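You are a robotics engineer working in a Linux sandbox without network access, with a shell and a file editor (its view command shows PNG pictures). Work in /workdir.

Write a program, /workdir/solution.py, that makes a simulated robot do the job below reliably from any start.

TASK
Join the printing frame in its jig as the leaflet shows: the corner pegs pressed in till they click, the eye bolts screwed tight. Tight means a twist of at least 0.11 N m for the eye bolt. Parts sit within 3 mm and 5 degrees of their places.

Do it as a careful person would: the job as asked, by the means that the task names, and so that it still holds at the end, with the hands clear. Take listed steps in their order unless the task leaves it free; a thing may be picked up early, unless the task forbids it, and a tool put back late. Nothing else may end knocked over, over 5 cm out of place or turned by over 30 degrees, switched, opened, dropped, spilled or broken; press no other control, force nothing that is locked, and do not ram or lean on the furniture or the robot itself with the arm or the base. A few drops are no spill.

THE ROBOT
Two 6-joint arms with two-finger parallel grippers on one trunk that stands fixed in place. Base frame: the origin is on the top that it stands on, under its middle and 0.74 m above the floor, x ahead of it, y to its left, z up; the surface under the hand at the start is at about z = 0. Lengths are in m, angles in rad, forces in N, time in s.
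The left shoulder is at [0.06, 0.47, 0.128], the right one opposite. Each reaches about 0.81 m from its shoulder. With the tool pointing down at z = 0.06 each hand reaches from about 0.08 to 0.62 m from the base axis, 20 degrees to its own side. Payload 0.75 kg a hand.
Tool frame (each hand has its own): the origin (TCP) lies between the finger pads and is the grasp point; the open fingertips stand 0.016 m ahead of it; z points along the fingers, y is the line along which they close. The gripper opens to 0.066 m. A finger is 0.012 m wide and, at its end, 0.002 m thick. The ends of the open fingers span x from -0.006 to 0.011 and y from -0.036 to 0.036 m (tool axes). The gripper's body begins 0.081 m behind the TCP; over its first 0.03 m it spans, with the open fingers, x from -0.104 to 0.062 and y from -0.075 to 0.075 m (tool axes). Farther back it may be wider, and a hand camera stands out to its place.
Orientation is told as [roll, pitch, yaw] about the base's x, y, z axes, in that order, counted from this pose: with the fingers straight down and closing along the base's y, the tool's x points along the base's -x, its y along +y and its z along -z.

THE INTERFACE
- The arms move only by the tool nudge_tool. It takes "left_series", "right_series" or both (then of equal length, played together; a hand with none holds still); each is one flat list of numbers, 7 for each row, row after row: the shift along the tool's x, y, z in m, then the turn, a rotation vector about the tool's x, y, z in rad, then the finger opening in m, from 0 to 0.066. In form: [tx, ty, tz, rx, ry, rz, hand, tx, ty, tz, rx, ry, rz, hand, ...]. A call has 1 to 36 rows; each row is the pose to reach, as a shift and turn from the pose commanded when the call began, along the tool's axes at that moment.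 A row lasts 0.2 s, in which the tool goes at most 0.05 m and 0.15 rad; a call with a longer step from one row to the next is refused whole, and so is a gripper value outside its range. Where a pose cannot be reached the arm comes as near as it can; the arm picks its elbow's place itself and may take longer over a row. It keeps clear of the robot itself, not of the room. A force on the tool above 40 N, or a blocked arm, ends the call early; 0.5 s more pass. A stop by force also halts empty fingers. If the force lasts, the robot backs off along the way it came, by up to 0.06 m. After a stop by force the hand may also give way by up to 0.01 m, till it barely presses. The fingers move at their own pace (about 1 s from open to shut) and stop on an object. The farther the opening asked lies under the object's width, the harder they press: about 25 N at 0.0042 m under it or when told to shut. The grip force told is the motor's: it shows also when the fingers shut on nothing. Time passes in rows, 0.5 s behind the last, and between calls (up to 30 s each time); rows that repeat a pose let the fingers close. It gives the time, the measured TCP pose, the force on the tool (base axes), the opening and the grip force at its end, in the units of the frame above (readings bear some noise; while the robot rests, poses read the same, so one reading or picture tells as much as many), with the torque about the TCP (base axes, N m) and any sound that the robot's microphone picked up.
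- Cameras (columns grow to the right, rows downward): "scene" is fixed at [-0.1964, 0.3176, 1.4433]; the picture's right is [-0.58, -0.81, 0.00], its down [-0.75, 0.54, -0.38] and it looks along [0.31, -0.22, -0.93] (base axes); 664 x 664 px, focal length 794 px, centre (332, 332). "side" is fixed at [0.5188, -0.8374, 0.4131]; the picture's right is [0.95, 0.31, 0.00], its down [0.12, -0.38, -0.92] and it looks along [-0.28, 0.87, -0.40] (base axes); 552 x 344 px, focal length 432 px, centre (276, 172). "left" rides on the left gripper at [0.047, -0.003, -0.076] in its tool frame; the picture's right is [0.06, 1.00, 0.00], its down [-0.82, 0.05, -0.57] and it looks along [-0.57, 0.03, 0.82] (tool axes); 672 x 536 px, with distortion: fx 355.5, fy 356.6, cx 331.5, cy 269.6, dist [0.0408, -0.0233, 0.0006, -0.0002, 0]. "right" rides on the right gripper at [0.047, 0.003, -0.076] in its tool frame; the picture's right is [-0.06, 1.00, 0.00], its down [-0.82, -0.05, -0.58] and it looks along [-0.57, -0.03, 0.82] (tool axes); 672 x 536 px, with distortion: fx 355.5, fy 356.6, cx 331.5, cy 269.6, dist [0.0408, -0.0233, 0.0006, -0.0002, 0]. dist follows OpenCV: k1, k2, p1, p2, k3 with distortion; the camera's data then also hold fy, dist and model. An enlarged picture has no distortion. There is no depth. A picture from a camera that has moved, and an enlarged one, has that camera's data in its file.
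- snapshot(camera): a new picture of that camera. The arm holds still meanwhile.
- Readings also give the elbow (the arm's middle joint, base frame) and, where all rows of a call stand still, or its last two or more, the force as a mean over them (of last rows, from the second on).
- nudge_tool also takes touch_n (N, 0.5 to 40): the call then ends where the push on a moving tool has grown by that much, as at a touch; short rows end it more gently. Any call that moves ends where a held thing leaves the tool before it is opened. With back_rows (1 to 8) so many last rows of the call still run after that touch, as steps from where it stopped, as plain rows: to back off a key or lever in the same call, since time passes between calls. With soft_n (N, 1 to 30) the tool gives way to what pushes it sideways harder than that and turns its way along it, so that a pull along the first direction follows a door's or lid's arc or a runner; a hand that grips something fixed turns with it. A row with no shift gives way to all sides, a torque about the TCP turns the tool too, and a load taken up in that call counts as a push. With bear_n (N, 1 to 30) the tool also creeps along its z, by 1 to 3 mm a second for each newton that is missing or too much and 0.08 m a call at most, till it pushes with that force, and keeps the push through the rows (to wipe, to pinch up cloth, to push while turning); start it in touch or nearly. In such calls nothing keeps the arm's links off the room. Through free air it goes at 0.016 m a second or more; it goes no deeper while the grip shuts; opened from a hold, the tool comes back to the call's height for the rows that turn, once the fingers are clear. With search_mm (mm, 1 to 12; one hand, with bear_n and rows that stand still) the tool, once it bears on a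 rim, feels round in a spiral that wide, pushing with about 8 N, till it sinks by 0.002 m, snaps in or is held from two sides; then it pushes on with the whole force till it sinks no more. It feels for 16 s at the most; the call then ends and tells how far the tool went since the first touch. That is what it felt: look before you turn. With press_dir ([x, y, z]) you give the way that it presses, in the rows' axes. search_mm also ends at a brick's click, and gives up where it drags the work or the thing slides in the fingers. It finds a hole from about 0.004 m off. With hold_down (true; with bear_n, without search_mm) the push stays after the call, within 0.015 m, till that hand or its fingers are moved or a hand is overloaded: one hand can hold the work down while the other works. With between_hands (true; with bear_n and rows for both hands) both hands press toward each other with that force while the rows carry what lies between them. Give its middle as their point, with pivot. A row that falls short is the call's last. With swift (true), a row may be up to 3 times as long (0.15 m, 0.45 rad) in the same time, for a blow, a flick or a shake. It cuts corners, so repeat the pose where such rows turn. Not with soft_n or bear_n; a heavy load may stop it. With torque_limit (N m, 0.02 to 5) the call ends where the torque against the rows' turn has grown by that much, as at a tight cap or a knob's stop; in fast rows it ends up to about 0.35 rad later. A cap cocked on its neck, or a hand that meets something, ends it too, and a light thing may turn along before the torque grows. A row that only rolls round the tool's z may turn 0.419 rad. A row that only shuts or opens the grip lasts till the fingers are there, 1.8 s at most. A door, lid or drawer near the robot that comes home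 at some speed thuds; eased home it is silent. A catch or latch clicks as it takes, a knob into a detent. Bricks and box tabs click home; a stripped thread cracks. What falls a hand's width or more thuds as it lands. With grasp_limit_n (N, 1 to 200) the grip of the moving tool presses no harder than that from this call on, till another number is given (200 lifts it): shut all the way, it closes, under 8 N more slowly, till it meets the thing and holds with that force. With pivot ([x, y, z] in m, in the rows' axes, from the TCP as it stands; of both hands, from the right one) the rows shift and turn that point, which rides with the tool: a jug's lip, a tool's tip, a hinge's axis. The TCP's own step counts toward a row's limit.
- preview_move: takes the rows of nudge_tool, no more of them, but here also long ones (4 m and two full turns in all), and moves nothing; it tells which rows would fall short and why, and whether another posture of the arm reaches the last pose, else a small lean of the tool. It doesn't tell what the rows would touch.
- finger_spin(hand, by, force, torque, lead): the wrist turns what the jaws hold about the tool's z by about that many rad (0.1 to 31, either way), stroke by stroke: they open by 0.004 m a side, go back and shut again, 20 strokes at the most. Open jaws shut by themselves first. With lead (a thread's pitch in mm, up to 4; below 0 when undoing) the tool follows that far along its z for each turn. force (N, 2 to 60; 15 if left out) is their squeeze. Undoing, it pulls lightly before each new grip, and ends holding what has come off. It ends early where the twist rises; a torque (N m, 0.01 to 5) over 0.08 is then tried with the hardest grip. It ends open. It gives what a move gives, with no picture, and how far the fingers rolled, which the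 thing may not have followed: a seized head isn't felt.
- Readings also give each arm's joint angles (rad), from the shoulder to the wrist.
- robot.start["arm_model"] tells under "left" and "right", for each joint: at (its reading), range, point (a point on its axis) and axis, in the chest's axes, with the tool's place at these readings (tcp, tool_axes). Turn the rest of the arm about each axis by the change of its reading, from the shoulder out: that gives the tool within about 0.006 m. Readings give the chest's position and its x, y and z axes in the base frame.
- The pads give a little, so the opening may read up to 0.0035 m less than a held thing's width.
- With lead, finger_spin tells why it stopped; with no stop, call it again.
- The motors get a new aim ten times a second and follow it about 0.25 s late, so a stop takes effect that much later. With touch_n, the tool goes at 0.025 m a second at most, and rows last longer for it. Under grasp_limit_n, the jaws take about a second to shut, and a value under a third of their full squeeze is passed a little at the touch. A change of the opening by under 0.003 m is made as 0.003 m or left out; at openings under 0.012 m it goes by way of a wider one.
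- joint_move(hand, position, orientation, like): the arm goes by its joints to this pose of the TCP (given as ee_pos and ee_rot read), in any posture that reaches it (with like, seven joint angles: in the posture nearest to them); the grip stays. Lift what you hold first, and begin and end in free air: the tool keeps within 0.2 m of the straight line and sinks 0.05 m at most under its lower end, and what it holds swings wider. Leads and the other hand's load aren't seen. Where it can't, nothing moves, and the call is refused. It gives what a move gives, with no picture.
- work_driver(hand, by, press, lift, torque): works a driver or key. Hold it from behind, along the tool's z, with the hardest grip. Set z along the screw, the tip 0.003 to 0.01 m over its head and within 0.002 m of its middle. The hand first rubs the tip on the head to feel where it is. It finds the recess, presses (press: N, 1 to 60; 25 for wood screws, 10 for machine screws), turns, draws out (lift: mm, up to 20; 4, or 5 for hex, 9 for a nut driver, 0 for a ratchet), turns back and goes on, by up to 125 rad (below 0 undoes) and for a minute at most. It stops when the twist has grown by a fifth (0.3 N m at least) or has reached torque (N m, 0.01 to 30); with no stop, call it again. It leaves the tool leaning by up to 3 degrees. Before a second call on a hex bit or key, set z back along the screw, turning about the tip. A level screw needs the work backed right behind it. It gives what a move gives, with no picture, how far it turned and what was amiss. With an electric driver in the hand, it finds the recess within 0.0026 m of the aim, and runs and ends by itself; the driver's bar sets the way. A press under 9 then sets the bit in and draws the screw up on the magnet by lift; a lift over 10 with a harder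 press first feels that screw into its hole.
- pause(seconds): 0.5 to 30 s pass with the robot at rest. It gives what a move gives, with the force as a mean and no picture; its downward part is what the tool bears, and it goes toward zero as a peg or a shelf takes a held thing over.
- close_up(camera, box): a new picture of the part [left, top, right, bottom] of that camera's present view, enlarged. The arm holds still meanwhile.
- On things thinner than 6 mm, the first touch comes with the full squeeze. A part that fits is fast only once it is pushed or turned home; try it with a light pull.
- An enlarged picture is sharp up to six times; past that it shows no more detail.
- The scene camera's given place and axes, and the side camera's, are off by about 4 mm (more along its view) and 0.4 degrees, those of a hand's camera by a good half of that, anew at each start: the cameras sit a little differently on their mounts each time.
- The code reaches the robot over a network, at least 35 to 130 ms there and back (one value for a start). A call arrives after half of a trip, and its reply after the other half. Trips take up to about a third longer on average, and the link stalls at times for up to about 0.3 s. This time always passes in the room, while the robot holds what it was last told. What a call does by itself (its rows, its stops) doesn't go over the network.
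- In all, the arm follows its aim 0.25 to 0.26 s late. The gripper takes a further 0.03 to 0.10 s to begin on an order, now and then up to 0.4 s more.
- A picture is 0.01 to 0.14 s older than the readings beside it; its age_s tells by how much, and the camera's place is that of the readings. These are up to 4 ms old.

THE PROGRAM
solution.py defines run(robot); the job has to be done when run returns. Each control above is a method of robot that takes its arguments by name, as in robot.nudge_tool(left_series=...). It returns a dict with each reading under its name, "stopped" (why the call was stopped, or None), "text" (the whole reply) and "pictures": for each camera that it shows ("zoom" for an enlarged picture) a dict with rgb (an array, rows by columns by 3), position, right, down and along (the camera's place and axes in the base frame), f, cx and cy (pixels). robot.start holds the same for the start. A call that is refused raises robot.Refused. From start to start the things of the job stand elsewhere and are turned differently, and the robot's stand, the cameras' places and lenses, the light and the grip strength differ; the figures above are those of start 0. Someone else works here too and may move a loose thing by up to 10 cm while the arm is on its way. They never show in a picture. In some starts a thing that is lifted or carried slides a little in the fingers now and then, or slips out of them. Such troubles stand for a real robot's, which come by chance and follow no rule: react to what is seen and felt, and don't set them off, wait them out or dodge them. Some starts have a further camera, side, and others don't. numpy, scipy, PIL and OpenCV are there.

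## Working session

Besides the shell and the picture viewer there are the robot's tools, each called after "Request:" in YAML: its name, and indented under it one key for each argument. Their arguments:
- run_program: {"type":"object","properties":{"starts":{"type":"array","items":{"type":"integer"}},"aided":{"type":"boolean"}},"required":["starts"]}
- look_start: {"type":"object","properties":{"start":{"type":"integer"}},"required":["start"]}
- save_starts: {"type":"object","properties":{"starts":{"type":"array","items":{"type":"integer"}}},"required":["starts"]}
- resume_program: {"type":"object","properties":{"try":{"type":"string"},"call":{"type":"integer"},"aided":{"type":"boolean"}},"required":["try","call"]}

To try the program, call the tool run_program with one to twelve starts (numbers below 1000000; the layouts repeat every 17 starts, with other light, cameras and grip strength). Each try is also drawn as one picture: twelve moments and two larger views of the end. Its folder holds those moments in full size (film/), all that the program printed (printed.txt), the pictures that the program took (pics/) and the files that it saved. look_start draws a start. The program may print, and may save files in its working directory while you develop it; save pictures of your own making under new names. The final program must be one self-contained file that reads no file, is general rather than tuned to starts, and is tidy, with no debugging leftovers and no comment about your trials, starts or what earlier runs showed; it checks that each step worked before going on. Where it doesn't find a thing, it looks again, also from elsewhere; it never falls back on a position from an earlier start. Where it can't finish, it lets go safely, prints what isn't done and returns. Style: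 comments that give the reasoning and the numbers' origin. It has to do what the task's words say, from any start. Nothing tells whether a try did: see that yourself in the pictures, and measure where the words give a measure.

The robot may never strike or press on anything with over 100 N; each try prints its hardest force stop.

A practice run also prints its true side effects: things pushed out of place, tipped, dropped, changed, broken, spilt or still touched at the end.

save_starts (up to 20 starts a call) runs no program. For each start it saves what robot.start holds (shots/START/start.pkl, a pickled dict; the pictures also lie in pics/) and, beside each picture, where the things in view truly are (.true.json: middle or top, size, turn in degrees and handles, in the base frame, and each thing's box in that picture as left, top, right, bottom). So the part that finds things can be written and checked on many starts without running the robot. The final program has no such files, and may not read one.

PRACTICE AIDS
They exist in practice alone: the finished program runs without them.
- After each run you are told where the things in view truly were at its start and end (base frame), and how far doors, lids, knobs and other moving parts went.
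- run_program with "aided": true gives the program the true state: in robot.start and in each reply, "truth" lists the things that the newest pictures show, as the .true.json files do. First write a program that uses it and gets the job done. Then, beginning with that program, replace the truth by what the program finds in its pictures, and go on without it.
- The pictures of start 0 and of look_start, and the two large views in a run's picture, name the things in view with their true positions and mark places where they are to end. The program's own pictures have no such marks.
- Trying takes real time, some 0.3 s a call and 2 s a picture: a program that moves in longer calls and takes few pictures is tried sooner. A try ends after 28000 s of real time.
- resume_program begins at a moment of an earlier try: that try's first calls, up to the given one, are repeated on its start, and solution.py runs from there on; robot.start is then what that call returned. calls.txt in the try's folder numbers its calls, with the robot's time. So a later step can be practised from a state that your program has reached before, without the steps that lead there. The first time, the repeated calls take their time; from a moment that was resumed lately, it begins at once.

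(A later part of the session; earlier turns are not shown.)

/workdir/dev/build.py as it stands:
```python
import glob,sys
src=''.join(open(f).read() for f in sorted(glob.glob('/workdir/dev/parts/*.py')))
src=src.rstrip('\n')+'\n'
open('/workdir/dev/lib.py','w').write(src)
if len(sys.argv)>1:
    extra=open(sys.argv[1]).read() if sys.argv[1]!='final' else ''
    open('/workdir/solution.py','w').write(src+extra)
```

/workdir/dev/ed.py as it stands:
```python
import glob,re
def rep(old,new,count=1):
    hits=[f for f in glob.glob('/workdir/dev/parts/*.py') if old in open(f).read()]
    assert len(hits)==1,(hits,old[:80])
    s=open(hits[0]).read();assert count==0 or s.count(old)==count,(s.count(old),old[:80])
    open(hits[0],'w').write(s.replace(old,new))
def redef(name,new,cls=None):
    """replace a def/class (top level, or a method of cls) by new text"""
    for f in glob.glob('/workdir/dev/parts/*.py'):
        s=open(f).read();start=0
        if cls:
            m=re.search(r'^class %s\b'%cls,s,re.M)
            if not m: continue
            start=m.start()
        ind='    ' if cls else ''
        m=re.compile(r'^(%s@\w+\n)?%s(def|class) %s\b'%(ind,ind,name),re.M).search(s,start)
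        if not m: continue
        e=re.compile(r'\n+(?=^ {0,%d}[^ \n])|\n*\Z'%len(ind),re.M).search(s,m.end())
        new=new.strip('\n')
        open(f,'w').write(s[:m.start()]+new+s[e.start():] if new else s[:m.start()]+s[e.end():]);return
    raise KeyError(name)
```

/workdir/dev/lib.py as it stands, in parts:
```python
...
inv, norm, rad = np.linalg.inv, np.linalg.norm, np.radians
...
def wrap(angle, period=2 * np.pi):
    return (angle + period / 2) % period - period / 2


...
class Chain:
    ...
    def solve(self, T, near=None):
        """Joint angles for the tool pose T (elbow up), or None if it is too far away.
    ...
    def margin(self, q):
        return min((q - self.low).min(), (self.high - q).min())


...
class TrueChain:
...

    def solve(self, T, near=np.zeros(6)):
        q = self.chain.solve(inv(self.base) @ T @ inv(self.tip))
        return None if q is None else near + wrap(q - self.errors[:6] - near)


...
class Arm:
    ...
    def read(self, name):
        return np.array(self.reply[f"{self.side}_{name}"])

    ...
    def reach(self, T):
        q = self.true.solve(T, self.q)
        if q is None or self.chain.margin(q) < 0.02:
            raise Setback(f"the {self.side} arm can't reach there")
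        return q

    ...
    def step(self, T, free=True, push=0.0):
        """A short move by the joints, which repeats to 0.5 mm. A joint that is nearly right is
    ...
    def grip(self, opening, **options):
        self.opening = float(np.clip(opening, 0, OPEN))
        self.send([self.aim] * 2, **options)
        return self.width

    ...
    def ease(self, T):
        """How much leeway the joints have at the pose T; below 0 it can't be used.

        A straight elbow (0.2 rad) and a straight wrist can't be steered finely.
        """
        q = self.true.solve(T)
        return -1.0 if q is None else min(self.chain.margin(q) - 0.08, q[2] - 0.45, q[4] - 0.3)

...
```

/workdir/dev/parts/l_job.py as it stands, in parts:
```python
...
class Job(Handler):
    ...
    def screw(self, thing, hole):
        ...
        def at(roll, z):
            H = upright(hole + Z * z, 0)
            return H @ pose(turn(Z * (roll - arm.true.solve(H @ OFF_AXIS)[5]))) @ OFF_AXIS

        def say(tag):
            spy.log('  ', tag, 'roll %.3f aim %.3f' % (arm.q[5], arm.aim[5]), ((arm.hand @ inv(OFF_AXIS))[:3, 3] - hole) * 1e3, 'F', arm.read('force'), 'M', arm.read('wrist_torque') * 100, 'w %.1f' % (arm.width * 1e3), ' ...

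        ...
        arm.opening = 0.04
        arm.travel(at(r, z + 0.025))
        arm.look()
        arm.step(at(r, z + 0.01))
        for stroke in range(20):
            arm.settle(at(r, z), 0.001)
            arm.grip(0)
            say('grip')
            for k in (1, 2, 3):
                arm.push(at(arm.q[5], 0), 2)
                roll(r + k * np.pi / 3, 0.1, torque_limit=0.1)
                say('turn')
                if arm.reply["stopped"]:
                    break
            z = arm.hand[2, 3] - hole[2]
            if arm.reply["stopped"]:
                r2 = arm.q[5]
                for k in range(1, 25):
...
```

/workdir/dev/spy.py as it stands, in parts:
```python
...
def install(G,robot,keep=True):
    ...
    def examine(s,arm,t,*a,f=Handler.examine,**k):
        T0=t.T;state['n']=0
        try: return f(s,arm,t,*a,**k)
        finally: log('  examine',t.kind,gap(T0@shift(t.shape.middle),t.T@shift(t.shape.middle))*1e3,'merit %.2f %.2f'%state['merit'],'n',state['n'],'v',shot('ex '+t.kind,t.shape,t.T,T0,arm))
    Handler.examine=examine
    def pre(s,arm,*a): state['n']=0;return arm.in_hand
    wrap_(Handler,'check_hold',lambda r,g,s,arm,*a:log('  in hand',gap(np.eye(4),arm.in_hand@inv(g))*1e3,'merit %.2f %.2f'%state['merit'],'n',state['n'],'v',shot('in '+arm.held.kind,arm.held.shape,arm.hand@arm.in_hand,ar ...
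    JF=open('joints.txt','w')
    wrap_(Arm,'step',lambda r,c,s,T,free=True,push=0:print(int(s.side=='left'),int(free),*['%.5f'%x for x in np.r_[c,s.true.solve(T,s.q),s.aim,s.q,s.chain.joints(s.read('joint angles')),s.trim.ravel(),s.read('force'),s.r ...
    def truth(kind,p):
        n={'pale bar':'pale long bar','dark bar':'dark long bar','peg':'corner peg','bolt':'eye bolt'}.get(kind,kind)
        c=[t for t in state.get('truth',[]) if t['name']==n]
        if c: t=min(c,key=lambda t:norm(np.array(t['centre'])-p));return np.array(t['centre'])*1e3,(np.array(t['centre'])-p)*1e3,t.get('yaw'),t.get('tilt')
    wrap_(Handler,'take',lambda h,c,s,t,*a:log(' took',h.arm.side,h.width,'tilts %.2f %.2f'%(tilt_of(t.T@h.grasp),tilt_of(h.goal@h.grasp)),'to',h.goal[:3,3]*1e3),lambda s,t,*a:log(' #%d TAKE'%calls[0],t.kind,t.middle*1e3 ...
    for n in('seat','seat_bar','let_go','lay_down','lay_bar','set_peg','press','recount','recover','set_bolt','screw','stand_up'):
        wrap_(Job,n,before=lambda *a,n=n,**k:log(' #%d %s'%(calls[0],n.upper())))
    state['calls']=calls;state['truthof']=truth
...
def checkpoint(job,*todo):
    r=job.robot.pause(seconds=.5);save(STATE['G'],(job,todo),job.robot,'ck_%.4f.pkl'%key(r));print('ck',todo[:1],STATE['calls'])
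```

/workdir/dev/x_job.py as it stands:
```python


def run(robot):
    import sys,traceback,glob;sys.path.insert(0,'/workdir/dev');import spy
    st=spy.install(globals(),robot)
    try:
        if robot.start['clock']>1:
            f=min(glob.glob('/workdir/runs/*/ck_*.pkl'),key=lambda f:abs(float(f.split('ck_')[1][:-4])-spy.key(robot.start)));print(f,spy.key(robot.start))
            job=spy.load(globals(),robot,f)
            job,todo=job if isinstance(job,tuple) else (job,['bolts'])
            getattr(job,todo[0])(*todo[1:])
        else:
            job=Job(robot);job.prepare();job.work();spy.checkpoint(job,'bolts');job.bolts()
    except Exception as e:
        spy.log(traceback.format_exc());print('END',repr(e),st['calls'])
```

```bash
cd /workdir/dev && ./ll STAND_UP 120 | sed 's/the commanded pose is now.*//'
```

```text
 #53 STAND_UP
 #53 travel left [400.2 -18.5 92. ] tilt 1.03
 #75 travel left [353.7 -95.4 100.8] tilt 0.45
 in hand [ 0.3 -0. 0. 26.4 50.4 16.2] merit 1.43 0.90 n 2 v 5
 lower left 0.8
 #85 LET_GO
 #86 grip 38.0 -> 38.1 0.1 moved [ 0.7 0.5 -3.5 -1.5 -2.5 5.6]
 examine bolt [ 0.3 -0.4 0.3 -3.2 -11.2 -8.2] merit 1.35 1.00 n 2 v 6
 truth (array([ 359., -101., 52.]), array([ 6.4, -7.3, 0.1]), 14.0, 0) [352.9 -93.8 29.1] [-11.6 1.5 999.9] (array([359., -51., 24.]), array([ 5.8, -7.4, 0. ]), 90.0, 0)
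CHECKPOINT ck_5.3324.pkl [92]
 #92 SCREW
 #94 travel right [355.3 -93. 83.7] tilt 0.00
 #100 grip 0.0 -> 4.1 34.0 moved [-0.3 -0.1 -2.4 -5.6 -1.9 -1. ]
 grip roll -2.598 aim -2.600 [-0.5 -0.5 20.3] F [-0.2 -0.2 -0.3] M [ 2. -4. -2.] w 4.1 t 609.4
 turn roll -1.571 aim -1.559 [-0.2 0.6 20. ] F [0.8 3. 6.5] M [-7. 3. 2.] w 4.1 t 613.0
 turn roll -0.521 aim -0.512 [ 0.3 0.2 19.9] F [2.1 2.4 0.7] M [30. 2. 1.] w 4.1 t 616.9
 turn roll 0.525 aim 0.536 [ 1.2 -1.1 19.3] F [ 1.5 0. 10. ] M [1. 9. 1.] w 4.1 t 620.5
 #107 grip 40.0 -> 40.2 0.1 moved [-2.5 -1.2 -3.7 -7.4 6.2 -9.9]
 truth (array([ 359., -101., 52.]), array([ 6.1, -7.4, 16. ]), -165.0, 0)
 #111 grip 0.0 -> 4.1 32.8 moved [ 0.2 0.1 0.2 3.2 0.2 -5.1]
 grip roll -2.597 aim -2.602 [ 0.2 -0.2 19.3] F [-1.1 0.1 0.3] M [-3. -1. 1.] w 4.1 t 627.3
 turn roll -1.564 aim -1.559 [-0.5 0.8 18.6] F [2.4 5.5 1.3] M [ 1. -9. 1.] w 4.1 t 630.8
 turn roll -0.522 aim -0.512 [ 0.1 0.4 18.5] F [3. 3.8 0.5] M [27. -6. 3.] w 4.1 t 634.8
 turn roll 0.528 aim 0.536 [ 0.9 -1. 18.1] F [2.6 1.4 4.7] M [ 9. -15. 2.] w 4.1 t 638.3
 #118 grip 40.0 -> 40.0 0.1 moved [-2.9 -1.4 -2.9 -8.7 11.8 -1.8]
 #121 grip 0.0 -> 4.1 32.7 moved [-0.2 -0.2 0.4 0.9 0.3 1. ]
 grip roll -2.604 aim -2.603 [-0.9 -0.1 17.6] F [ 0.5 1.1 -0.1] M [ 1. -2. 0.] w 4.1 t 645.1
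 turn roll -1.567 aim -1.559 [-0.3 0.9 17.6] F [2.4 4. 4.2] M [2. 1. 1.] w 4.1 t 649.1
 turn roll -0.521 aim -0.512 [ 0.4 1. 17.3] F [ 2.6 2.9 -0.1] M [ 14. -16. 1.] w 4.1 t 652.6
 turn roll 0.531 aim 0.536 [ 1.4 -0.8 17. ] F [3.2 3.2 3.8] M [9. 0. 5.] w 4.1 t 656.2
 #128 grip 40.0 -> 40.2 0.1 moved [-1.5 -1.9 -2. -6.2 5.2 0.1]
 truth (array([ 359., -101., 51.]), array([ 6.1, -7.4, 15. ]), -165.0, 0)
 #134 grip 0.0 -> 5.0 33.1 moved [-0.2 0.2 0.4 0. 0.1 -1. ]
 grip roll -2.598 aim -2.603 [ 0.5 -0.3 17.8] F [1.7 1.1 0.1] M [ 4. -3. 1.] w 5.0 t 664.5
 turn roll -1.564 aim -1.559 [ 0.2 -1.1 17.6] F [0.4 1. 3.1] M [ 4. -8. 5.] w 5.0 t 668.2
 turn roll -0.520 aim -0.512 [-0.3 -1.7 17.3] F [ 0.3 -0.1 0.9] M [ 1. -1. 4.] w 5.0 t 671.7
 turn roll 0.530 aim 0.536 [ 0.3 0. 17.2] F [-1.6 -3.6 2.4] M [ 3. -3. 4.] w 5.0 t 675.3
 #141 grip 40.0 -> 40.0 0.1 moved [-1.5 0.7 -0.8 -1.9 -0.6 -0. ]
 #145 grip 0.0 -> 4.1 33.2 moved [-0.1 0.8 0.5 -3. -3.1 0.1]
 grip roll -2.600 aim -2.603 [-0.5 0.3 17.6] F [-2.5 -3.6 -0.7] M [ 8. 1. -2.] w 4.1 t 682.6
 turn roll -1.570 aim -1.559 [ 0.2 0.6 17.4] F [2.7 4.3 4. ] M [-27. -4. 5.] w 4.1 t 686.2
 turn roll -0.520 aim -0.512 [ 0.7 0.2 17.2] F [3.1 5.1 3.8] M [ -4. -10. 0.] w 4.1 t 689.7
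 turn roll 0.532 aim 0.536 [ 1. -0.7 16.9] F [-0.1 -2.5 2.6] M [7. 0. 4.] w 4.1 t 693.2
 #152 grip 40.0 -> 40.0 0.1 moved [-2. 1.7 0. 0. 0.2 0. ]
 truth (array([ 359., -101., 50.]), array([ 6.1, -7.4, 14. ]), -165.0, 0)
 #156 grip 0.0 -> 5.4 33.4 moved [ 0.6 0.1 0.4 -2.4 -5.1 2. ]
 grip roll -2.599 aim -2.605 [ 0.6 -0. 18.7] F [-0.8 0. -0.2] M [-4. 1. -5.] w 5.4 t 700.4
 turn roll -1.561 aim -1.559 [ 0.4 -1.4 18.4] F [2.3 2.2 4.5] M [-8. -3. 3.] w 5.2 t 704.1
 turn roll -0.519 aim -0.512 [ 0.2 -1.1 18.2] F [-0.6 -1.4 1.6] M [ 1. -4. 3.] w 5.2 t 707.6
 turn roll 0.531 aim 0.536 [-0.7 -0.6 18.1] F [-0.9 -3.1 7.6] M [5. 9. 5.] w 5.2 t 711.1
 #163 grip 40.0 -> 40.4 0.1 moved [-0.9 0.8 -3.1 -0.3 6.3 -0.1]
 #168 grip 0.0 -> 5.0 32.7 moved [-0.4 0.2 -0. 1.2 2.5 0. ]
 grip roll -2.603 aim -2.603 [ 0.3 0.9 18.3] F [1.5 2. 1.2] M [-1. -2. 4.] w 5.0 t 719.3
 turn roll -1.565 aim -1.559 [ 0.4 -0.7 18.2] F [2.9 3. 4.5] M [ 3. -3. 2.] w 5.0 t 722.9
 turn roll -0.517 aim -0.512 [-0.1 -1.3 18.3] F [ 0.5 -1.3 1.2] M [ 6. -2. 2.] w 5.0 t 726.4
 turn roll 0.525 aim 0.536 [-0.5 -1.2 17.9] F [-1.9 -2.9 4.5] M [ 2. -10. 2.] w 5.0 t 729.9
 #175 grip 40.0 -> 40.0 0.1 moved [-1. 0.3 -2.8 -2.8 7.7 -8. ]
 truth (array([ 359., -101., 49.]), array([ 6.1, -7.4, 13. ]), -165.0, 0)
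 #180 grip 0.0 -> 5.6 33.1 moved [ 1.8 0.2 0.1 1.3 -9.2 1.9]
 grip roll -2.605 aim -2.600 [ 2.1 0.7 18.5] F [0.5 2.1 2.4] M [-1. 6. 1.] w 5.6 t 737.4
 turn roll -1.565 aim -1.559 [ 1.9 -2.4 18.5] F [2.1 2.8 6.8] M [ -5. -22. 3.] w 5.6 t 741.0
 turn roll -0.517 aim -0.512 [ 0.3 -2.1 18.1] F [-0.8 -3.1 1.9] M [ 6. -6. 1.] w 5.6 t 744.5
 turn roll 0.531 aim 0.536 [-1.9 -0.3 18.2] F [-1.5 -2.5 11. ] M [-15. 12. 2.] w 5.6 t 748.0
 #187 grip 40.0 -> 39.6 0.0 moved [-0.4 -0.9 -3.4 -0. -0. -2.2]
 #190 grip 0.0 -> 5.2 32.9 moved [-0.3 0.5 0.2 3.1 -0. 2.9]
 grip roll -2.607 aim -2.604 [ 0.5 -0. 18.6] F [0.9 1.4 0.6] M [-6. -1. 4.] w 5.2 t 754.8
 turn roll -1.567 aim -1.559 [ 0.2 -0.4 18.7] F [1.8 2.8 4.6] M [-1. -8. 0.] w 5.2 t 758.3
 turn roll -0.524 aim -0.512 [ 0.4 -0.6 18.4] F [0.5 0.9 2.9] M [-6. 3. 0.] w 5.2 t 761.9
 turn roll 0.528 aim 0.536 [ 0.6 -1.1 16.9] F [1.6 0.6 2.7] M [ 12. -10. 2.] w 4.3 t 765.4
 #197 grip 40.0 -> 40.2 0.1 moved [-3.2 1.4 -1.7 -5.5 3.5 0.1]
 truth (array([ 359., -101., 48.]), array([ 6.1, -7.4, 12. ]), -165.0, 0)
 #202 grip 0.0 -> 5.2 33.1 moved [ 0.1 -0. 0.2 0. -0. 0. ]
 grip roll -2.603 aim -2.604 [ 0.7 -0.1 16.7] F [-0.7 -1. 0.2] M [ 6. -4. 1.] w 5.2 t 772.9
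 turn roll -1.563 aim -1.559 [ 0.9 -1.2 16.5] F [ 2.6 2.2 10.1] M [-11. 3. -1.] w 5.2 t 776.5
 turn roll -0.520 aim -0.512 [-0.1 -1.3 16.6] F [-0.6 -1. 1.8] M [ 5. -3. 3.] w 5.2 t 780.0
 turn roll 0.528 aim 0.536 [-0.8 -1.3 16.3] F [-0.8 -2.3 7.3] M [-2. 0. 2.] w 5.2 t 783.5
 #209 grip 40.0 -> 40.2 0.0 moved [-0.8 0.2 -2.3 0.1 5.6 -9.1]
 #212 grip 0.0 -> 4.8 33.3 moved [-0.2 0.3 0.3 2.1 2.8 2. ]
 grip roll -2.602 aim -2.604 [ 0.3 0.7 15.9] F [-0.8 -0.5 0.1] M [-4. -2. 2.] w 4.8 t 790.3
 turn roll -1.568 aim -1.559 [ 0. -0.3 15.4] F [1.5 2.8 2.5] M [ 7. -6. 4.] w 4.7 t 793.8
 turn roll -0.517 aim -0.512 [ 0.4 -0.7 15.3] F [1.3 1. 8.3] M [-10. 6. 2.] w 4.7 t 797.4
 turn roll 0.527 aim 0.536 [ 0. -1.2 15. ] F [ 0.6 -0.4 4. ] M [ 7. -4. 3.] w 4.7 t 800.9
 #219 grip 40.0 -> 40.6 0.1 moved [-2.8 0.2 -2.7 -5. 8. -6.9]
 truth (array([ 359., -101., 47.]), array([ 6.1, -7.4, 11. ]), -165.0, 0)
 #225 grip 0.0 -> 5.2 33.1 moved [ 0. -0.1 -0.4 -0. -0. -0. ]
 grip roll -2.601 aim -2.603 [ 0.6 0.4 15.7] F [0.5 0.4 4.3] M [-3. 2. -1.] w 5.2 t 809.2
 turn roll -1.565 aim -1.559 [ 0.8 -1.2 15.6] F [1.9 3.1 2.5] M [ 12. -10. 2.] w 5.2 t 812.8
 turn roll -0.514 aim -0.512 [ 0. -1.7 15.3] F [-0.9 -3.8 1.1] M [10. -4. 6.] w 5.2 t 816.3
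 TEXT#231 stopped in row 11 (right hand): the torque grew by the amount asked; 
 turn roll 0.392 aim 0.392 [-0.8 -1.2 15. ] F [0.9 1.8 4. ] M [-4. 10. -5.] w 5.2 t 819.9
 tight roll 0.399 aim 0.416 [-0.7 -1. 15.5] F [-1.5 -3. -0.7] M [-4. 5. 3.] w 5.2 t 820.7
 tight roll 0.414 aim 0.436 [-0.3 -0.4 15.5] F [-2.5 -3.8 1.6] M [-3. 0. 11.] w 5.2 t 821.4
 tight roll 0.433 aim 0.456 [-0.1 -0.3 15.2] F [-2.5 -2.9 1.2] M [ 3. 5. 17.] w 5.2 t 822.2
 tight roll 0.450 aim 0.476 [ 0. -0.3 15.1] F [ 0.9 0.2 -0.5] M [-13. 1. 22.] w 5.2 t 823.0
 tight roll 0.469 aim 0.496 [ 0. -0.5 15.2] F [-0.8 -2.1 -2.4] M [ 11. -10. 20.] w 5.4 t 823.8
 tight roll 0.486 aim 0.515 [-0. -0.3 15.2] F [ 0.4 -0.8 0.4] M [-18. 3. 17.] w 5.4 t 824.5
 tight roll 0.508 aim 0.535 [-0.1 -0.3 15.2] F [-0.9 -2.1 -1.3] M [ 9. -8. 19.] w 5.4 t 825.3
 tight roll 0.528 aim 0.555 [-0. 0. 15.1] F [-0.1 -0.7 4.2] M [-18. 16. 20.] w 5.4 t 826.1
 tight roll 0.551 aim 0.575 [-0. 0.1 15.2] F [-2.3 -2.9 2.1] M [11. -6. 19.] w 5.4 t 827.1
 tight roll 0.569 aim 0.595 [-0. 0. 15.1] F [ 2.2 2.5 -1.1] M [-10. 0. 23.] w 5.4 t 827.9
 tight roll 0.591 aim 0.615 [-0.1 0.1 15.1] F [2.4 4. 0.6] M [-14. 3. 21.] w 5.4 t 828.6
 tight roll 0.602 aim 0.635 [-0.1 0.1 15.1] F [ 0.9 0. -1.4] M [ -4. -12. 26.] w 5.4 t 829.4
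 tight roll 0.609 aim 0.655 [-0.2 0. 15.1] F [2.6 2.1 3.7] M [-12. -1. 35.] w 5.4 t 830.2
 #245 grip 40.0 -> 40.6 0.0 moved [ -0.1 -0.2 -0.7 -0.3 -0.9 -38.1]
 truth (array([359., -99., 46.]), array([ 6.1, -5.4, 10. ]), 14.0, 0)
 #247 SET_BOLT
 #247 TAKE bolt [165.1 370.4 8.3] cpu 11
 #249 travel left [155.9 368.8 49.6] tilt 0.30
 examine bolt [ 0.2 0.7 -1.7 -21.7 -13.3 -8.8] merit 1.35 1.00 n 2 v 7
 lower left -0.2
 #266 grip 0.0 -> 26.7 32.6 moved [-0. 0.1 0. 2.6 0.7 8.5]
 took left 0.028 tilts 0.28 0.30 to [217. 285.3 10.9]
 #268 LAY_DOWN
 #268 travel left [189.3 269.8 48.3] tilt 0.30
 lower left -0.5
 #276 LET_GO
 #277 grip 38.0 -> 38.7 0.0 moved [ 0. -0.6 0.1 -3.9 0.4 0.1]
 examine bolt [ -1.9 -1.2 -1.2 6.8 6.3 -179.3] merit 1.44 1.00 n 1 v 8
 #282 TAKE bolt [195.8 273. 5.8] cpu 14
 #282 travel left [187.5 270. 48.3] tilt 0.00
```

```bash
cd /workdir/dev; ./ll '#377 SCREW' 40 | sed 's/the commanded pose is now.*//' | cut -c1-150; cp parts/l_job.py /tmp/l_job.bak; cat > e_tmp.py <<'E'
from ed import *
rep('''            for k in (1, 2, 3):
''','''            if stroke < 11:
                arm.step(at(r + np.pi, z - 0.001), free=False)
                z -= 0.0005
                arm.grip(0.04)
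                arm.step(at(r, z), free=False)
                continue
            spy.checkpoint(self, 'nothing')
            for k, x in enumerate(np.arange(0.2, 2.4, 0.03)):
                arm.step(at(x, z), free=False)
                say('prof')
                crack = 'crack' in arm.reply['text'] or abs(arm.read('wrist_torque')[2]) > 1.5
                if k % 3 == 0:
                    self.robot.snapshot(camera=arm.side)
                    spy.log('   truth', spy.STATE['truthof']('bolt', hole)[::2])
                if crack:
                    break
            break
            for k in (1, 2, 3):
''')
E
./py e_tmp.py; ./py build.py x_job.py; cp /tmp/l_job.bak parts/l_job.py
```

```text
 #377 SCREW
 #377 travel left [351.6 8.1 83.7] tilt 0.00
 #383 grip 0.0 -> 5.0 32.8 moved [ 0. 0.3 -3.6 2.1 -2.1 -0.3]
 grip roll -0.240 aim -0.241 [-0.5 -0.3 19.7] F [ 1. -1. 5.1] M [11. 3. 1.] w 5.0 t 972.0
 turn roll 0.797 aim 0.807 [-0.6 -0.1 19.5] F [-1.7 0.4 4.7] M [-5. -2. 1.] w 4.8 t 975.6
 turn roll 1.846 aim 1.854 [-0.4 -0.1 19.4] F [-1.9 2.9 7. ] M [ 5. -7. 3.] w 4.3 t 979.1
 turn roll 2.897 aim 2.902 [ 1. -0.1 19.4] F [ 1.3 -1.3 -1.2] M [3. 3. 6.] w 4.3 t 982.7
 #390 grip 40.0 -> 40.4 0.1 moved [-0.2 0.1 -1.9 -0. 0. -0.3]
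 truth (array([361., -1., 52.]), array([ 7.6, -7.4, 16. ]), 136.0, 0)
 #395 grip 0.0 -> 5.6 33.4 moved [-1.3 1. -1.7 4.8 5.1 0.1]
 grip roll -0.240 aim -0.241 [-1.5 1.6 17.6] F [-0.5 0.9 0.3] M [-4. -9. -2.] w 5.6 t 990.3
 turn roll 0.799 aim 0.807 [ 1.7 2.2 17.3] F [-3.1 5.7 5.3] M [18. 9. 1.] w 5.6 t 993.9
 turn roll 1.845 aim 1.854 [ 3.5 0.6 17. ] F [ 2.8 -0.8 11.2] M [15. 1. 0.] w 5.6 t 997.4
 turn roll 2.896 aim 2.902 [ 1.4 -0.5 17.2] F [ 1.9 -1.4 -1.7] M [ -5. -11. 2.] w 5.6 t 1000.9
 #402 grip 40.0 -> 40.6 0.0 moved [-1.5 1. 0.8 5.6 4.6 -3.5]
 #405 grip 0.0 -> 3.7 32.9 moved [-0.1 0. 1.9 -2.8 -0. -0.1]
 grip roll -0.241 aim -0.241 [-0.2 -0.2 17.8] F [ 3.1 -4.3 -0.9] M [-3. -4. 3.] w 3.7 t 1007.7
 turn roll 0.801 aim 0.807 [-1.7 -0.5 17.2] F [-1.1 0.4 2.3] M [-20. -18. 6.] w 3.7 t 1011.3
 turn roll 1.841 aim 1.854 [-0.7 -0.6 16.9] F [-3.1 3.9 8. ] M [-10. 0. 8.] w 3.7 t 1014.8
 turn roll 2.895 aim 2.902 [ 0.1 0.6 16.7] F [-1.3 1.9 4.4] M [-5. 1. 2.] w 3.7 t 1018.8
 #412 grip 40.0 -> 39.8 0.1 moved [-0.1 0.2 0. 0.8 1.2 -6.9]
Traceback (most recent call last):
 File "solution.py", line 1976, in run
 getattr(job,todo[0])(*todo[1:])
 ~~~~~~~~~~~~~~~~~~~~^^^^^^^^^^^
 File "solution.py", line 1965, in bolts
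 self.set_bolt(carry(dark.T, hole[:3]))
 ~~~~~~~~~~~~~^^^^^^^^^^^^^^^^^^^^^^^^^
 File "/workdir/dev/spy.py", line 30, in g
 r=f(*a,**k)
 File "solution.py", line 1896, in set_bolt
 self.screw(thing, hole)
 ~~~~~~~~~~^^^^^^^^^^^^^
 File "/workdir/dev/spy.py", line 30, in g
 r=f(*a,**k)
 File "solution.py", line 1942, in screw
 arm.step(at(r, z), free=False)
 ~~~~~~~~^^^^^^^^^^^^^^^^^^^^^^
 File "/workdir/dev/spy.py", line 30, in g
 r=f(*a,**k)
```

Request:
resume_program:
  try: "028_start9"
  call: 518
  aided: true

```text
start 9: the program ran to its end; ended at 624 s after 15 calls; force stops 0; side effects: none; picture: runs/029_start9/film.png
truly, at the start (base frame, m): pale long bar middle [0.118, 0.153, 0.012], turned -6.0 degrees; dark long bar middle [0.307, 0.26, 0.012], turned 0.0 degrees; short bar middle [0.508, -0.348, 0.012], turned 36.0 degrees; short bar middle [0.221, -0.297, 0.012], turned 169.0 degrees; corner peg middle [0.118, -0.206, 0.008], turned -72.0 degrees; corner peg middle [0.159, -0.35, 0.008], turned -136.0 degrees; corner peg middle [0.359, -0.28, 0.008], turned 0.0 degrees; corner peg middle [0.392, -0.504, 0.008], turned -31.0 degrees; eye bolt middle [0.173, 0.364, 0.007], turned -78.0 degrees; eye bolt middle [0.423, 0.048, 0.007], turned -52.0 degrees; frame leaflet middle [0.576, 0.049, 0.133], turned -94.0 degrees; peg holder middle [0.285, -0.42, 0.015], turned -90.0 degrees; eye bolt holder middle [0.285, 0.32, 0.012], turned -90.0 degrees
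truly, at the end (base frame, m): pale long bar middle [0.209, -0.051, 0.024], turned -90.0 degrees; dark long bar middle [0.36, -0.05, 0.024], turned 90.0 degrees; short bar middle [0.284, -0.155, 0.024], turned -90.0 degrees; short bar middle [0.284, 0.055, 0.024], turned 90.0 degrees; corner peg middle [0.209, 0.054, 0.031], turned -52.0 degrees; corner peg middle [0.36, -0.155, 0.031], turned 143.0 degrees; corner peg middle [0.36, 0.055, 0.031], turned 172.0 degrees; corner peg middle [0.209, -0.156, 0.031], turned 131.0 degrees; eye bolt middle [0.173, 0.364, 0.007], turned -78.0 degrees; eye bolt middle [0.36, -0.1, 0.051], turned 14.0 degrees; frame leaflet middle [0.576, 0.049, 0.133], turned -94.0 degrees; eye bolt holder middle [0.285, 0.32, 0.012], turned -90.0 degrees; peg holder middle [0.285, -0.42, 0.015], turned -90.0 degrees
/workdir/runs/028_start9/ck_5.3324.pkl 5.3325000000000005
END Setback("the right arm can't reach there") [15]
```

```bash
cd /workdir/dev && ./ll CHECKPOINT 120 | sed 's/the commanded pose is now.*//; s/ t [0-9.]*$//; s/prof roll//' | cut -c1-120
```

```text
(no output)
```

```bash
cd /workdir/dev && cat > e2.py <<'E'
from ed import *
rep('''        q = self.true.solve(T, self.q)
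        if q is None or self.chain.margin(q) < 0.02:''','''        q = self.true.solve(T)
        if q is None or self.chain.margin(q) < 0.02 or np.abs(q - self.q).max() > 4:''')
rep('''    def solve(self, T, near=np.zeros(6)):
        q = self.chain.solve(inv(self.base) @ T @ inv(self.tip))
        return None if q is None else near + wrap(q - self.errors[:6] - near)''','''    def solve(self, T):
        q = self.chain.solve(inv(self.base) @ T @ inv(self.tip))
        return None if q is None else wrap(q - self.errors[:6])''')
E
./py e2.py; cp parts/l_job.py /tmp/l_job.bak; ./py e_tmp.py; ./py build.py x_job.py; cp /tmp/l_job.bak parts/l_job.py
```

```text
(no output)
```

Request:
resume_program:
  try: "028_start9"
  call: 518
  aided: true

```text
start 9: the program ran to its end; ended at 606 s after 4 calls; force stops 0; side effects: none; picture: runs/030_start9/film.png
truly, at the start (base frame, m): pale long bar middle [0.118, 0.153, 0.012], turned -6.0 degrees; dark long bar middle [0.307, 0.26, 0.012], turned 0.0 degrees; short bar middle [0.508, -0.348, 0.012], turned 36.0 degrees; short bar middle [0.221, -0.297, 0.012], turned 169.0 degrees; corner peg middle [0.118, -0.206, 0.008], turned -72.0 degrees; corner peg middle [0.159, -0.35, 0.008], turned -136.0 degrees; corner peg middle [0.359, -0.28, 0.008], turned 0.0 degrees; corner peg middle [0.392, -0.504, 0.008], turned -31.0 degrees; eye bolt middle [0.173, 0.364, 0.007], turned -78.0 degrees; eye bolt middle [0.423, 0.048, 0.007], turned -52.0 degrees; frame leaflet middle [0.576, 0.049, 0.133], turned -94.0 degrees; peg holder middle [0.285, -0.42, 0.015], turned -90.0 degrees; eye bolt holder middle [0.285, 0.32, 0.012], turned -90.0 degrees
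truly, at the end (base frame, m): pale long bar middle [0.209, -0.051, 0.024], turned -90.0 degrees; dark long bar middle [0.359, -0.051, 0.024], turned 90.0 degrees; short bar middle [0.284, -0.156, 0.024], turned -90.0 degrees; short bar middle [0.284, 0.054, 0.024], turned 90.0 degrees; corner peg middle [0.209, 0.054, 0.031], turned -52.0 degrees; corner peg middle [0.359, -0.156, 0.031], turned 143.0 degrees; corner peg middle [0.359, 0.055, 0.031], turned 172.0 degrees; corner peg middle [0.209, -0.156, 0.031], turned 131.0 degrees; eye bolt middle [0.173, 0.364, 0.007], turned -78.0 degrees; eye bolt middle [0.359, -0.101, 0.052], turned 14.0 degrees; frame leaflet middle [0.576, 0.049, 0.133], turned -94.0 degrees; eye bolt holder middle [0.285, 0.32, 0.012], turned -90.0 degrees; peg holder middle [0.285, -0.42, 0.015], turned -90.0 degrees
/workdir/runs/028_start9/ck_5.3324.pkl 5.3325000000000005
END TypeError('TrueChain.solve() takes 2 positional arguments but 3 were given') [4]
```

```bash
cd /workdir/dev && ./ll CHECKPOINT 120 | sed 's/the commanded pose is now.*//; s/ t [0-9.]*$//; s/prof roll//' | cut -c1-120
```

```text
(no output)
```

```bash
cd /workdir/dev && sed -i 's/s.true.solve(T,s.q)/s.true.solve(T)/' spy.py; grep -c "prof" ../solution.py
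```

```text
7
```

Request:
resume_program:
  try: "028_start9"
  call: 518
  aided: true

```text
start 9: the program ran to its end; ended at 758 s after 127 calls; force stops 0; side effects: none; picture: runs/031_start9/film.png
truly, at the start (base frame, m): pale long bar middle [0.118, 0.153, 0.012], turned -6.0 degrees; dark long bar middle [0.307, 0.26, 0.012], turned 0.0 degrees; short bar middle [0.508, -0.348, 0.012], turned 36.0 degrees; short bar middle [0.221, -0.297, 0.012], turned 169.0 degrees; corner peg middle [0.118, -0.206, 0.008], turned -72.0 degrees; corner peg middle [0.159, -0.35, 0.008], turned -136.0 degrees; corner peg middle [0.359, -0.28, 0.008], turned 0.0 degrees; corner peg middle [0.392, -0.504, 0.008], turned -31.0 degrees; eye bolt middle [0.173, 0.364, 0.007], turned -78.0 degrees; eye bolt middle [0.423, 0.048, 0.007], turned -52.0 degrees; frame leaflet middle [0.576, 0.049, 0.133], turned -94.0 degrees; peg holder middle [0.285, -0.42, 0.015], turned -90.0 degrees; eye bolt holder middle [0.285, 0.32, 0.012], turned -90.0 degrees
truly, at the end (base frame, m): pale long bar middle [0.21, -0.05, 0.024], turned -90.0 degrees; dark long bar middle [0.36, -0.049, 0.024], turned 89.0 degrees; short bar middle [0.284, -0.155, 0.024], turned -90.0 degrees; short bar middle [0.285, 0.055, 0.024], turned 90.0 degrees; corner peg middle [0.21, 0.055, 0.031], turned -52.0 degrees; corner peg middle [0.359, -0.154, 0.031], turned 142.0 degrees; corner peg middle [0.361, 0.056, 0.031], turned 171.0 degrees; corner peg middle [0.209, -0.155, 0.031], turned 130.0 degrees; eye bolt middle [0.173, 0.364, 0.007], turned -78.0 degrees; eye bolt middle [0.359, -0.099, 0.046], turned 14.0 degrees; frame leaflet middle [0.576, 0.049, 0.133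], turned -94.0 degrees; eye bolt holder middle [0.285, 0.32, 0.012], turned -90.0 degrees; peg holder middle [0.285, -0.42, 0.015], turned -90.0 degrees
/workdir/runs/028_start9/ck_5.3324.pkl 5.3325000000000005
ck ('nothing',) [66]
```

```bash
cd /workdir/dev && ./ll CHECKPOINT 120 | sed 's/the commanded pose is now.*//; s/ t [0-9.]*$//; s/prof roll//' | cut -c1-120
```

```text
CHECKPOINT ck_7.5591.pkl [66]
  0.195 aim 0.205 [ 1. -0.1 18.5] F [-2.2 -3.8 2.1] M [-12. 1. 9.] w 5.6
 truth (array([360., -99., 46.]), 34.0)
  0.219 aim 0.235 [ 1. -0. 18.5] F [-1.5 -2.8 5. ] M [2. 4. 9.] w 5.6
  0.250 aim 0.265 [ 0.9 -0. 18.5] F [-0.1 -1.4 3.4] M [ 8. 3. 12.] w 5.6
  0.274 aim 0.295 [ 1. 0. 18.5] F [-0.7 -1.8 3.2] M [ 2. -7. 9.] w 5.6
 truth (array([360., -99., 46.]), 30.0)
  0.304 aim 0.325 [ 1. -0.1 18.5] F [-1. -1.2 2.5] M [ 1. -12. 14.] w 5.6
  0.329 aim 0.355 [ 0.9 -0. 18.5] F [ 0.2 -1.8 2.9] M [ 2. -10. 17.] w 5.6
  0.363 aim 0.385 [ 0.9 -0. 18.5] F [-1.8 -3.1 5.3] M [ 0. 0. 16.] w 5.6
 truth (array([360., -99., 46.]), 25.0)
  0.391 aim 0.415 [ 0.9 -0. 18.4] F [ 0.4 -0.9 6.3] M [ 2. 2. 14.] w 5.6
  0.420 aim 0.445 [ 0.8 0. 18.4] F [2. 0.9 3. ] M [-8. -7. 18.] w 5.6
  0.445 aim 0.475 [ 0.7 0.1 18.4] F [-0.5 -1.8 10.5] M [-18. 14. 21.] w 5.6
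 truth (array([360., -99., 46.]), 21.0)
  0.481 aim 0.504 [ 0.8 0. 18.4] F [-1. -1.9 5.6] M [ 0. 2. 20.] w 5.6
  0.509 aim 0.534 [ 0.7 0. 18.4] F [-1.2 -1.3 5.1] M [-4. 6. 17.] w 5.6
  0.537 aim 0.564 [ 0.7 0.1 18.4] F [-1.1 -2.3 6. ] M [-1. 3. 17.] w 5.8
 truth (array([360., -99., 46.]), 16.0)
  0.569 aim 0.594 [ 0.7 0.1 18.4] F [-1.1 -2.1 6.1] M [-5. 2. 21.] w 5.8
  0.580 aim 0.624 [ 0.6 0. 18.4] F [ 0.9 -1. 6. ] M [-8. -2. 35.] w 5.8
  0.600 aim 0.654 [ 0.7 0. 18.4] F [ 0.6 -0.9 8.3] M [-13. -3. 43.] w 6.0
 truth (array([360., -99., 46.]), 14.0)
  0.632 aim 0.684 [ 0.7 0. 18.4] F [-1.4 -2.1 6. ] M [-5. 5. 47.] w 6.4
  0.653 aim 0.714 [ 0.8 0. 18.4] F [-2.3 -2.4 5.4] M [-10. 0. 49.] w 6.6
  0.682 aim 0.744 [ 0.7 -0.1 18.3] F [ 0.4 -1.5 5.7] M [ -2. -11. 52.] w 6.9
 truth (array([360., -99., 46.]), 14.0)
  0.706 aim 0.774 [ 0.7 -0. 18.3] F [-0.3 -1.1 6.1] M [ -3. -10. 50.] w 7.1
  0.741 aim 0.804 [ 0.5 -0. 18.2] F [-1.3 -3.4 5. ] M [-6. -3. 54.] w 7.5
  0.767 aim 0.834 [ 0.6 -0. 18.2] F [ 0.1 -0.7 6.4] M [-22. 8. 56.] w 8.1
 truth (array([360., -99., 46.]), 14.0)
  0.793 aim 0.864 [-0. 0.1 18.3] F [-1.4 -1.5 2.9] M [ 0. -13. 61.] w 8.3
  0.824 aim 0.894 [-0. 0.1 18.3] F [-2.6 -4. 5.2] M [-5. -4. 62.] w 8.7
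  0.848 aim 0.924 [ 0.1 0.1 18.3] F [-1.8 -2.4 7.6] M [-19. -3. 65.] w 9.0
 truth (array([359., -99., 46.]), 13.0)
  0.871 aim 0.954 [ 0.2 0.1 18.2] F [-1.3 -2.2 8.4] M [-20. 0. 66.] w 9.4
  0.897 aim 0.984 [ 0.3 0.1 18.2] F [-1.2 -1.6 7.3] M [-17. -1. 69.] w 9.8
  0.928 aim 1.014 [ 0.2 -0. 18.2] F [-1.8 -3.1 8. ] M [-17. -4. 71.] w 10.4
 truth (array([359., -99., 46.]), 13.0)
  0.956 aim 1.044 [ 0.3 0. 18.2] F [ 0.1 -0.5 7.5] M [-24. 0. 76.] w 10.7
  0.978 aim 1.074 [ 0.2 -0.1 18.3] F [-1.1 -3. 3. ] M [-11. -16. 79.] w 11.1
  1.006 aim 1.104 [ 0.3 -0.1 18.3] F [ 0.9 -1.2 5.6] M [-27. 0. 84.] w 11.7
 truth (array([359., -99., 46.]), 13.0)
  1.029 aim 1.134 [ 0.4 -0.1 18.4] F [-0.8 -3.1 7.2] M [-24. -8. 89.] w 12.1
  1.058 aim 1.164 [ 0.8 0.2 18.3] F [-0.4 -2. 8.2] M [-25. -6. 90.] w 12.6
  1.085 aim 1.194 [ 0.9 0.1 18.3] F [ 1. -0.9 0.2] M [ -5. -21. 89.] w 13.2
 truth (array([359., -99., 46.]), 13.0)
  1.115 aim 1.224 [ 1. 0.1 18.3] F [2.2 1. 0.3] M [-12. -21. 94.] w 13.8
  1.143 aim 1.254 [ 1.1 0. 18.3] F [2.7 0. 0.1] M [-10. -18. 92.] w 14.4
  1.171 aim 1.284 [ 1.2 -0. 18.3] F [2.2 0.5 0. ] M [-14. -17. 94.] w 14.7
 truth (array([359., -99., 46.]), 13.0)
  1.198 aim 1.314 [ 1.3 -0.1 18.2] F [ 3.1 -0.1 -0.1] M [ -4. -13. 97.] w 15.3
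  1.221 aim 1.344 [ 1.3 -0.5 18.3] F [2.9 0.7 0.8] M [ -7. -6. 108.] w 15.7
  1.240 aim 1.374 [ 1.4 -0.5 18.3] F [ 1.3 -3.5 7.1] M [-10. 12. 115.] w 16.1
 truth (array([ 359., -100., 46.]), 13.0)
  1.254 aim 1.404 [ 1.5 -0.5 18.3] F [ 1.5 -1.9 4.1] M [ 3. -4. 131.] w 16.2
  1.268 aim 1.434 [ 1.5 -0.5 18.3] F [ 1.5 -1.2 3.9] M [ 6. -7. 141.] w 16.4
  1.279 aim 1.464 [ 1.4 -0.6 18.3] F [ 3.1 -1.5 1.7] M [ 5. -8. 165.] w 16.6
 truth (array([ 359., -100., 46.]), 13.0)
 #125 grip 40.0 -> 39.6 0.0 moved [ -1.3 0.9 -0.8 7.4 10.6 -189. ]
 truth (array([359., -99., 46.]), array([ 6.1, -5.4, 10. ]), 14.0, 0)
```

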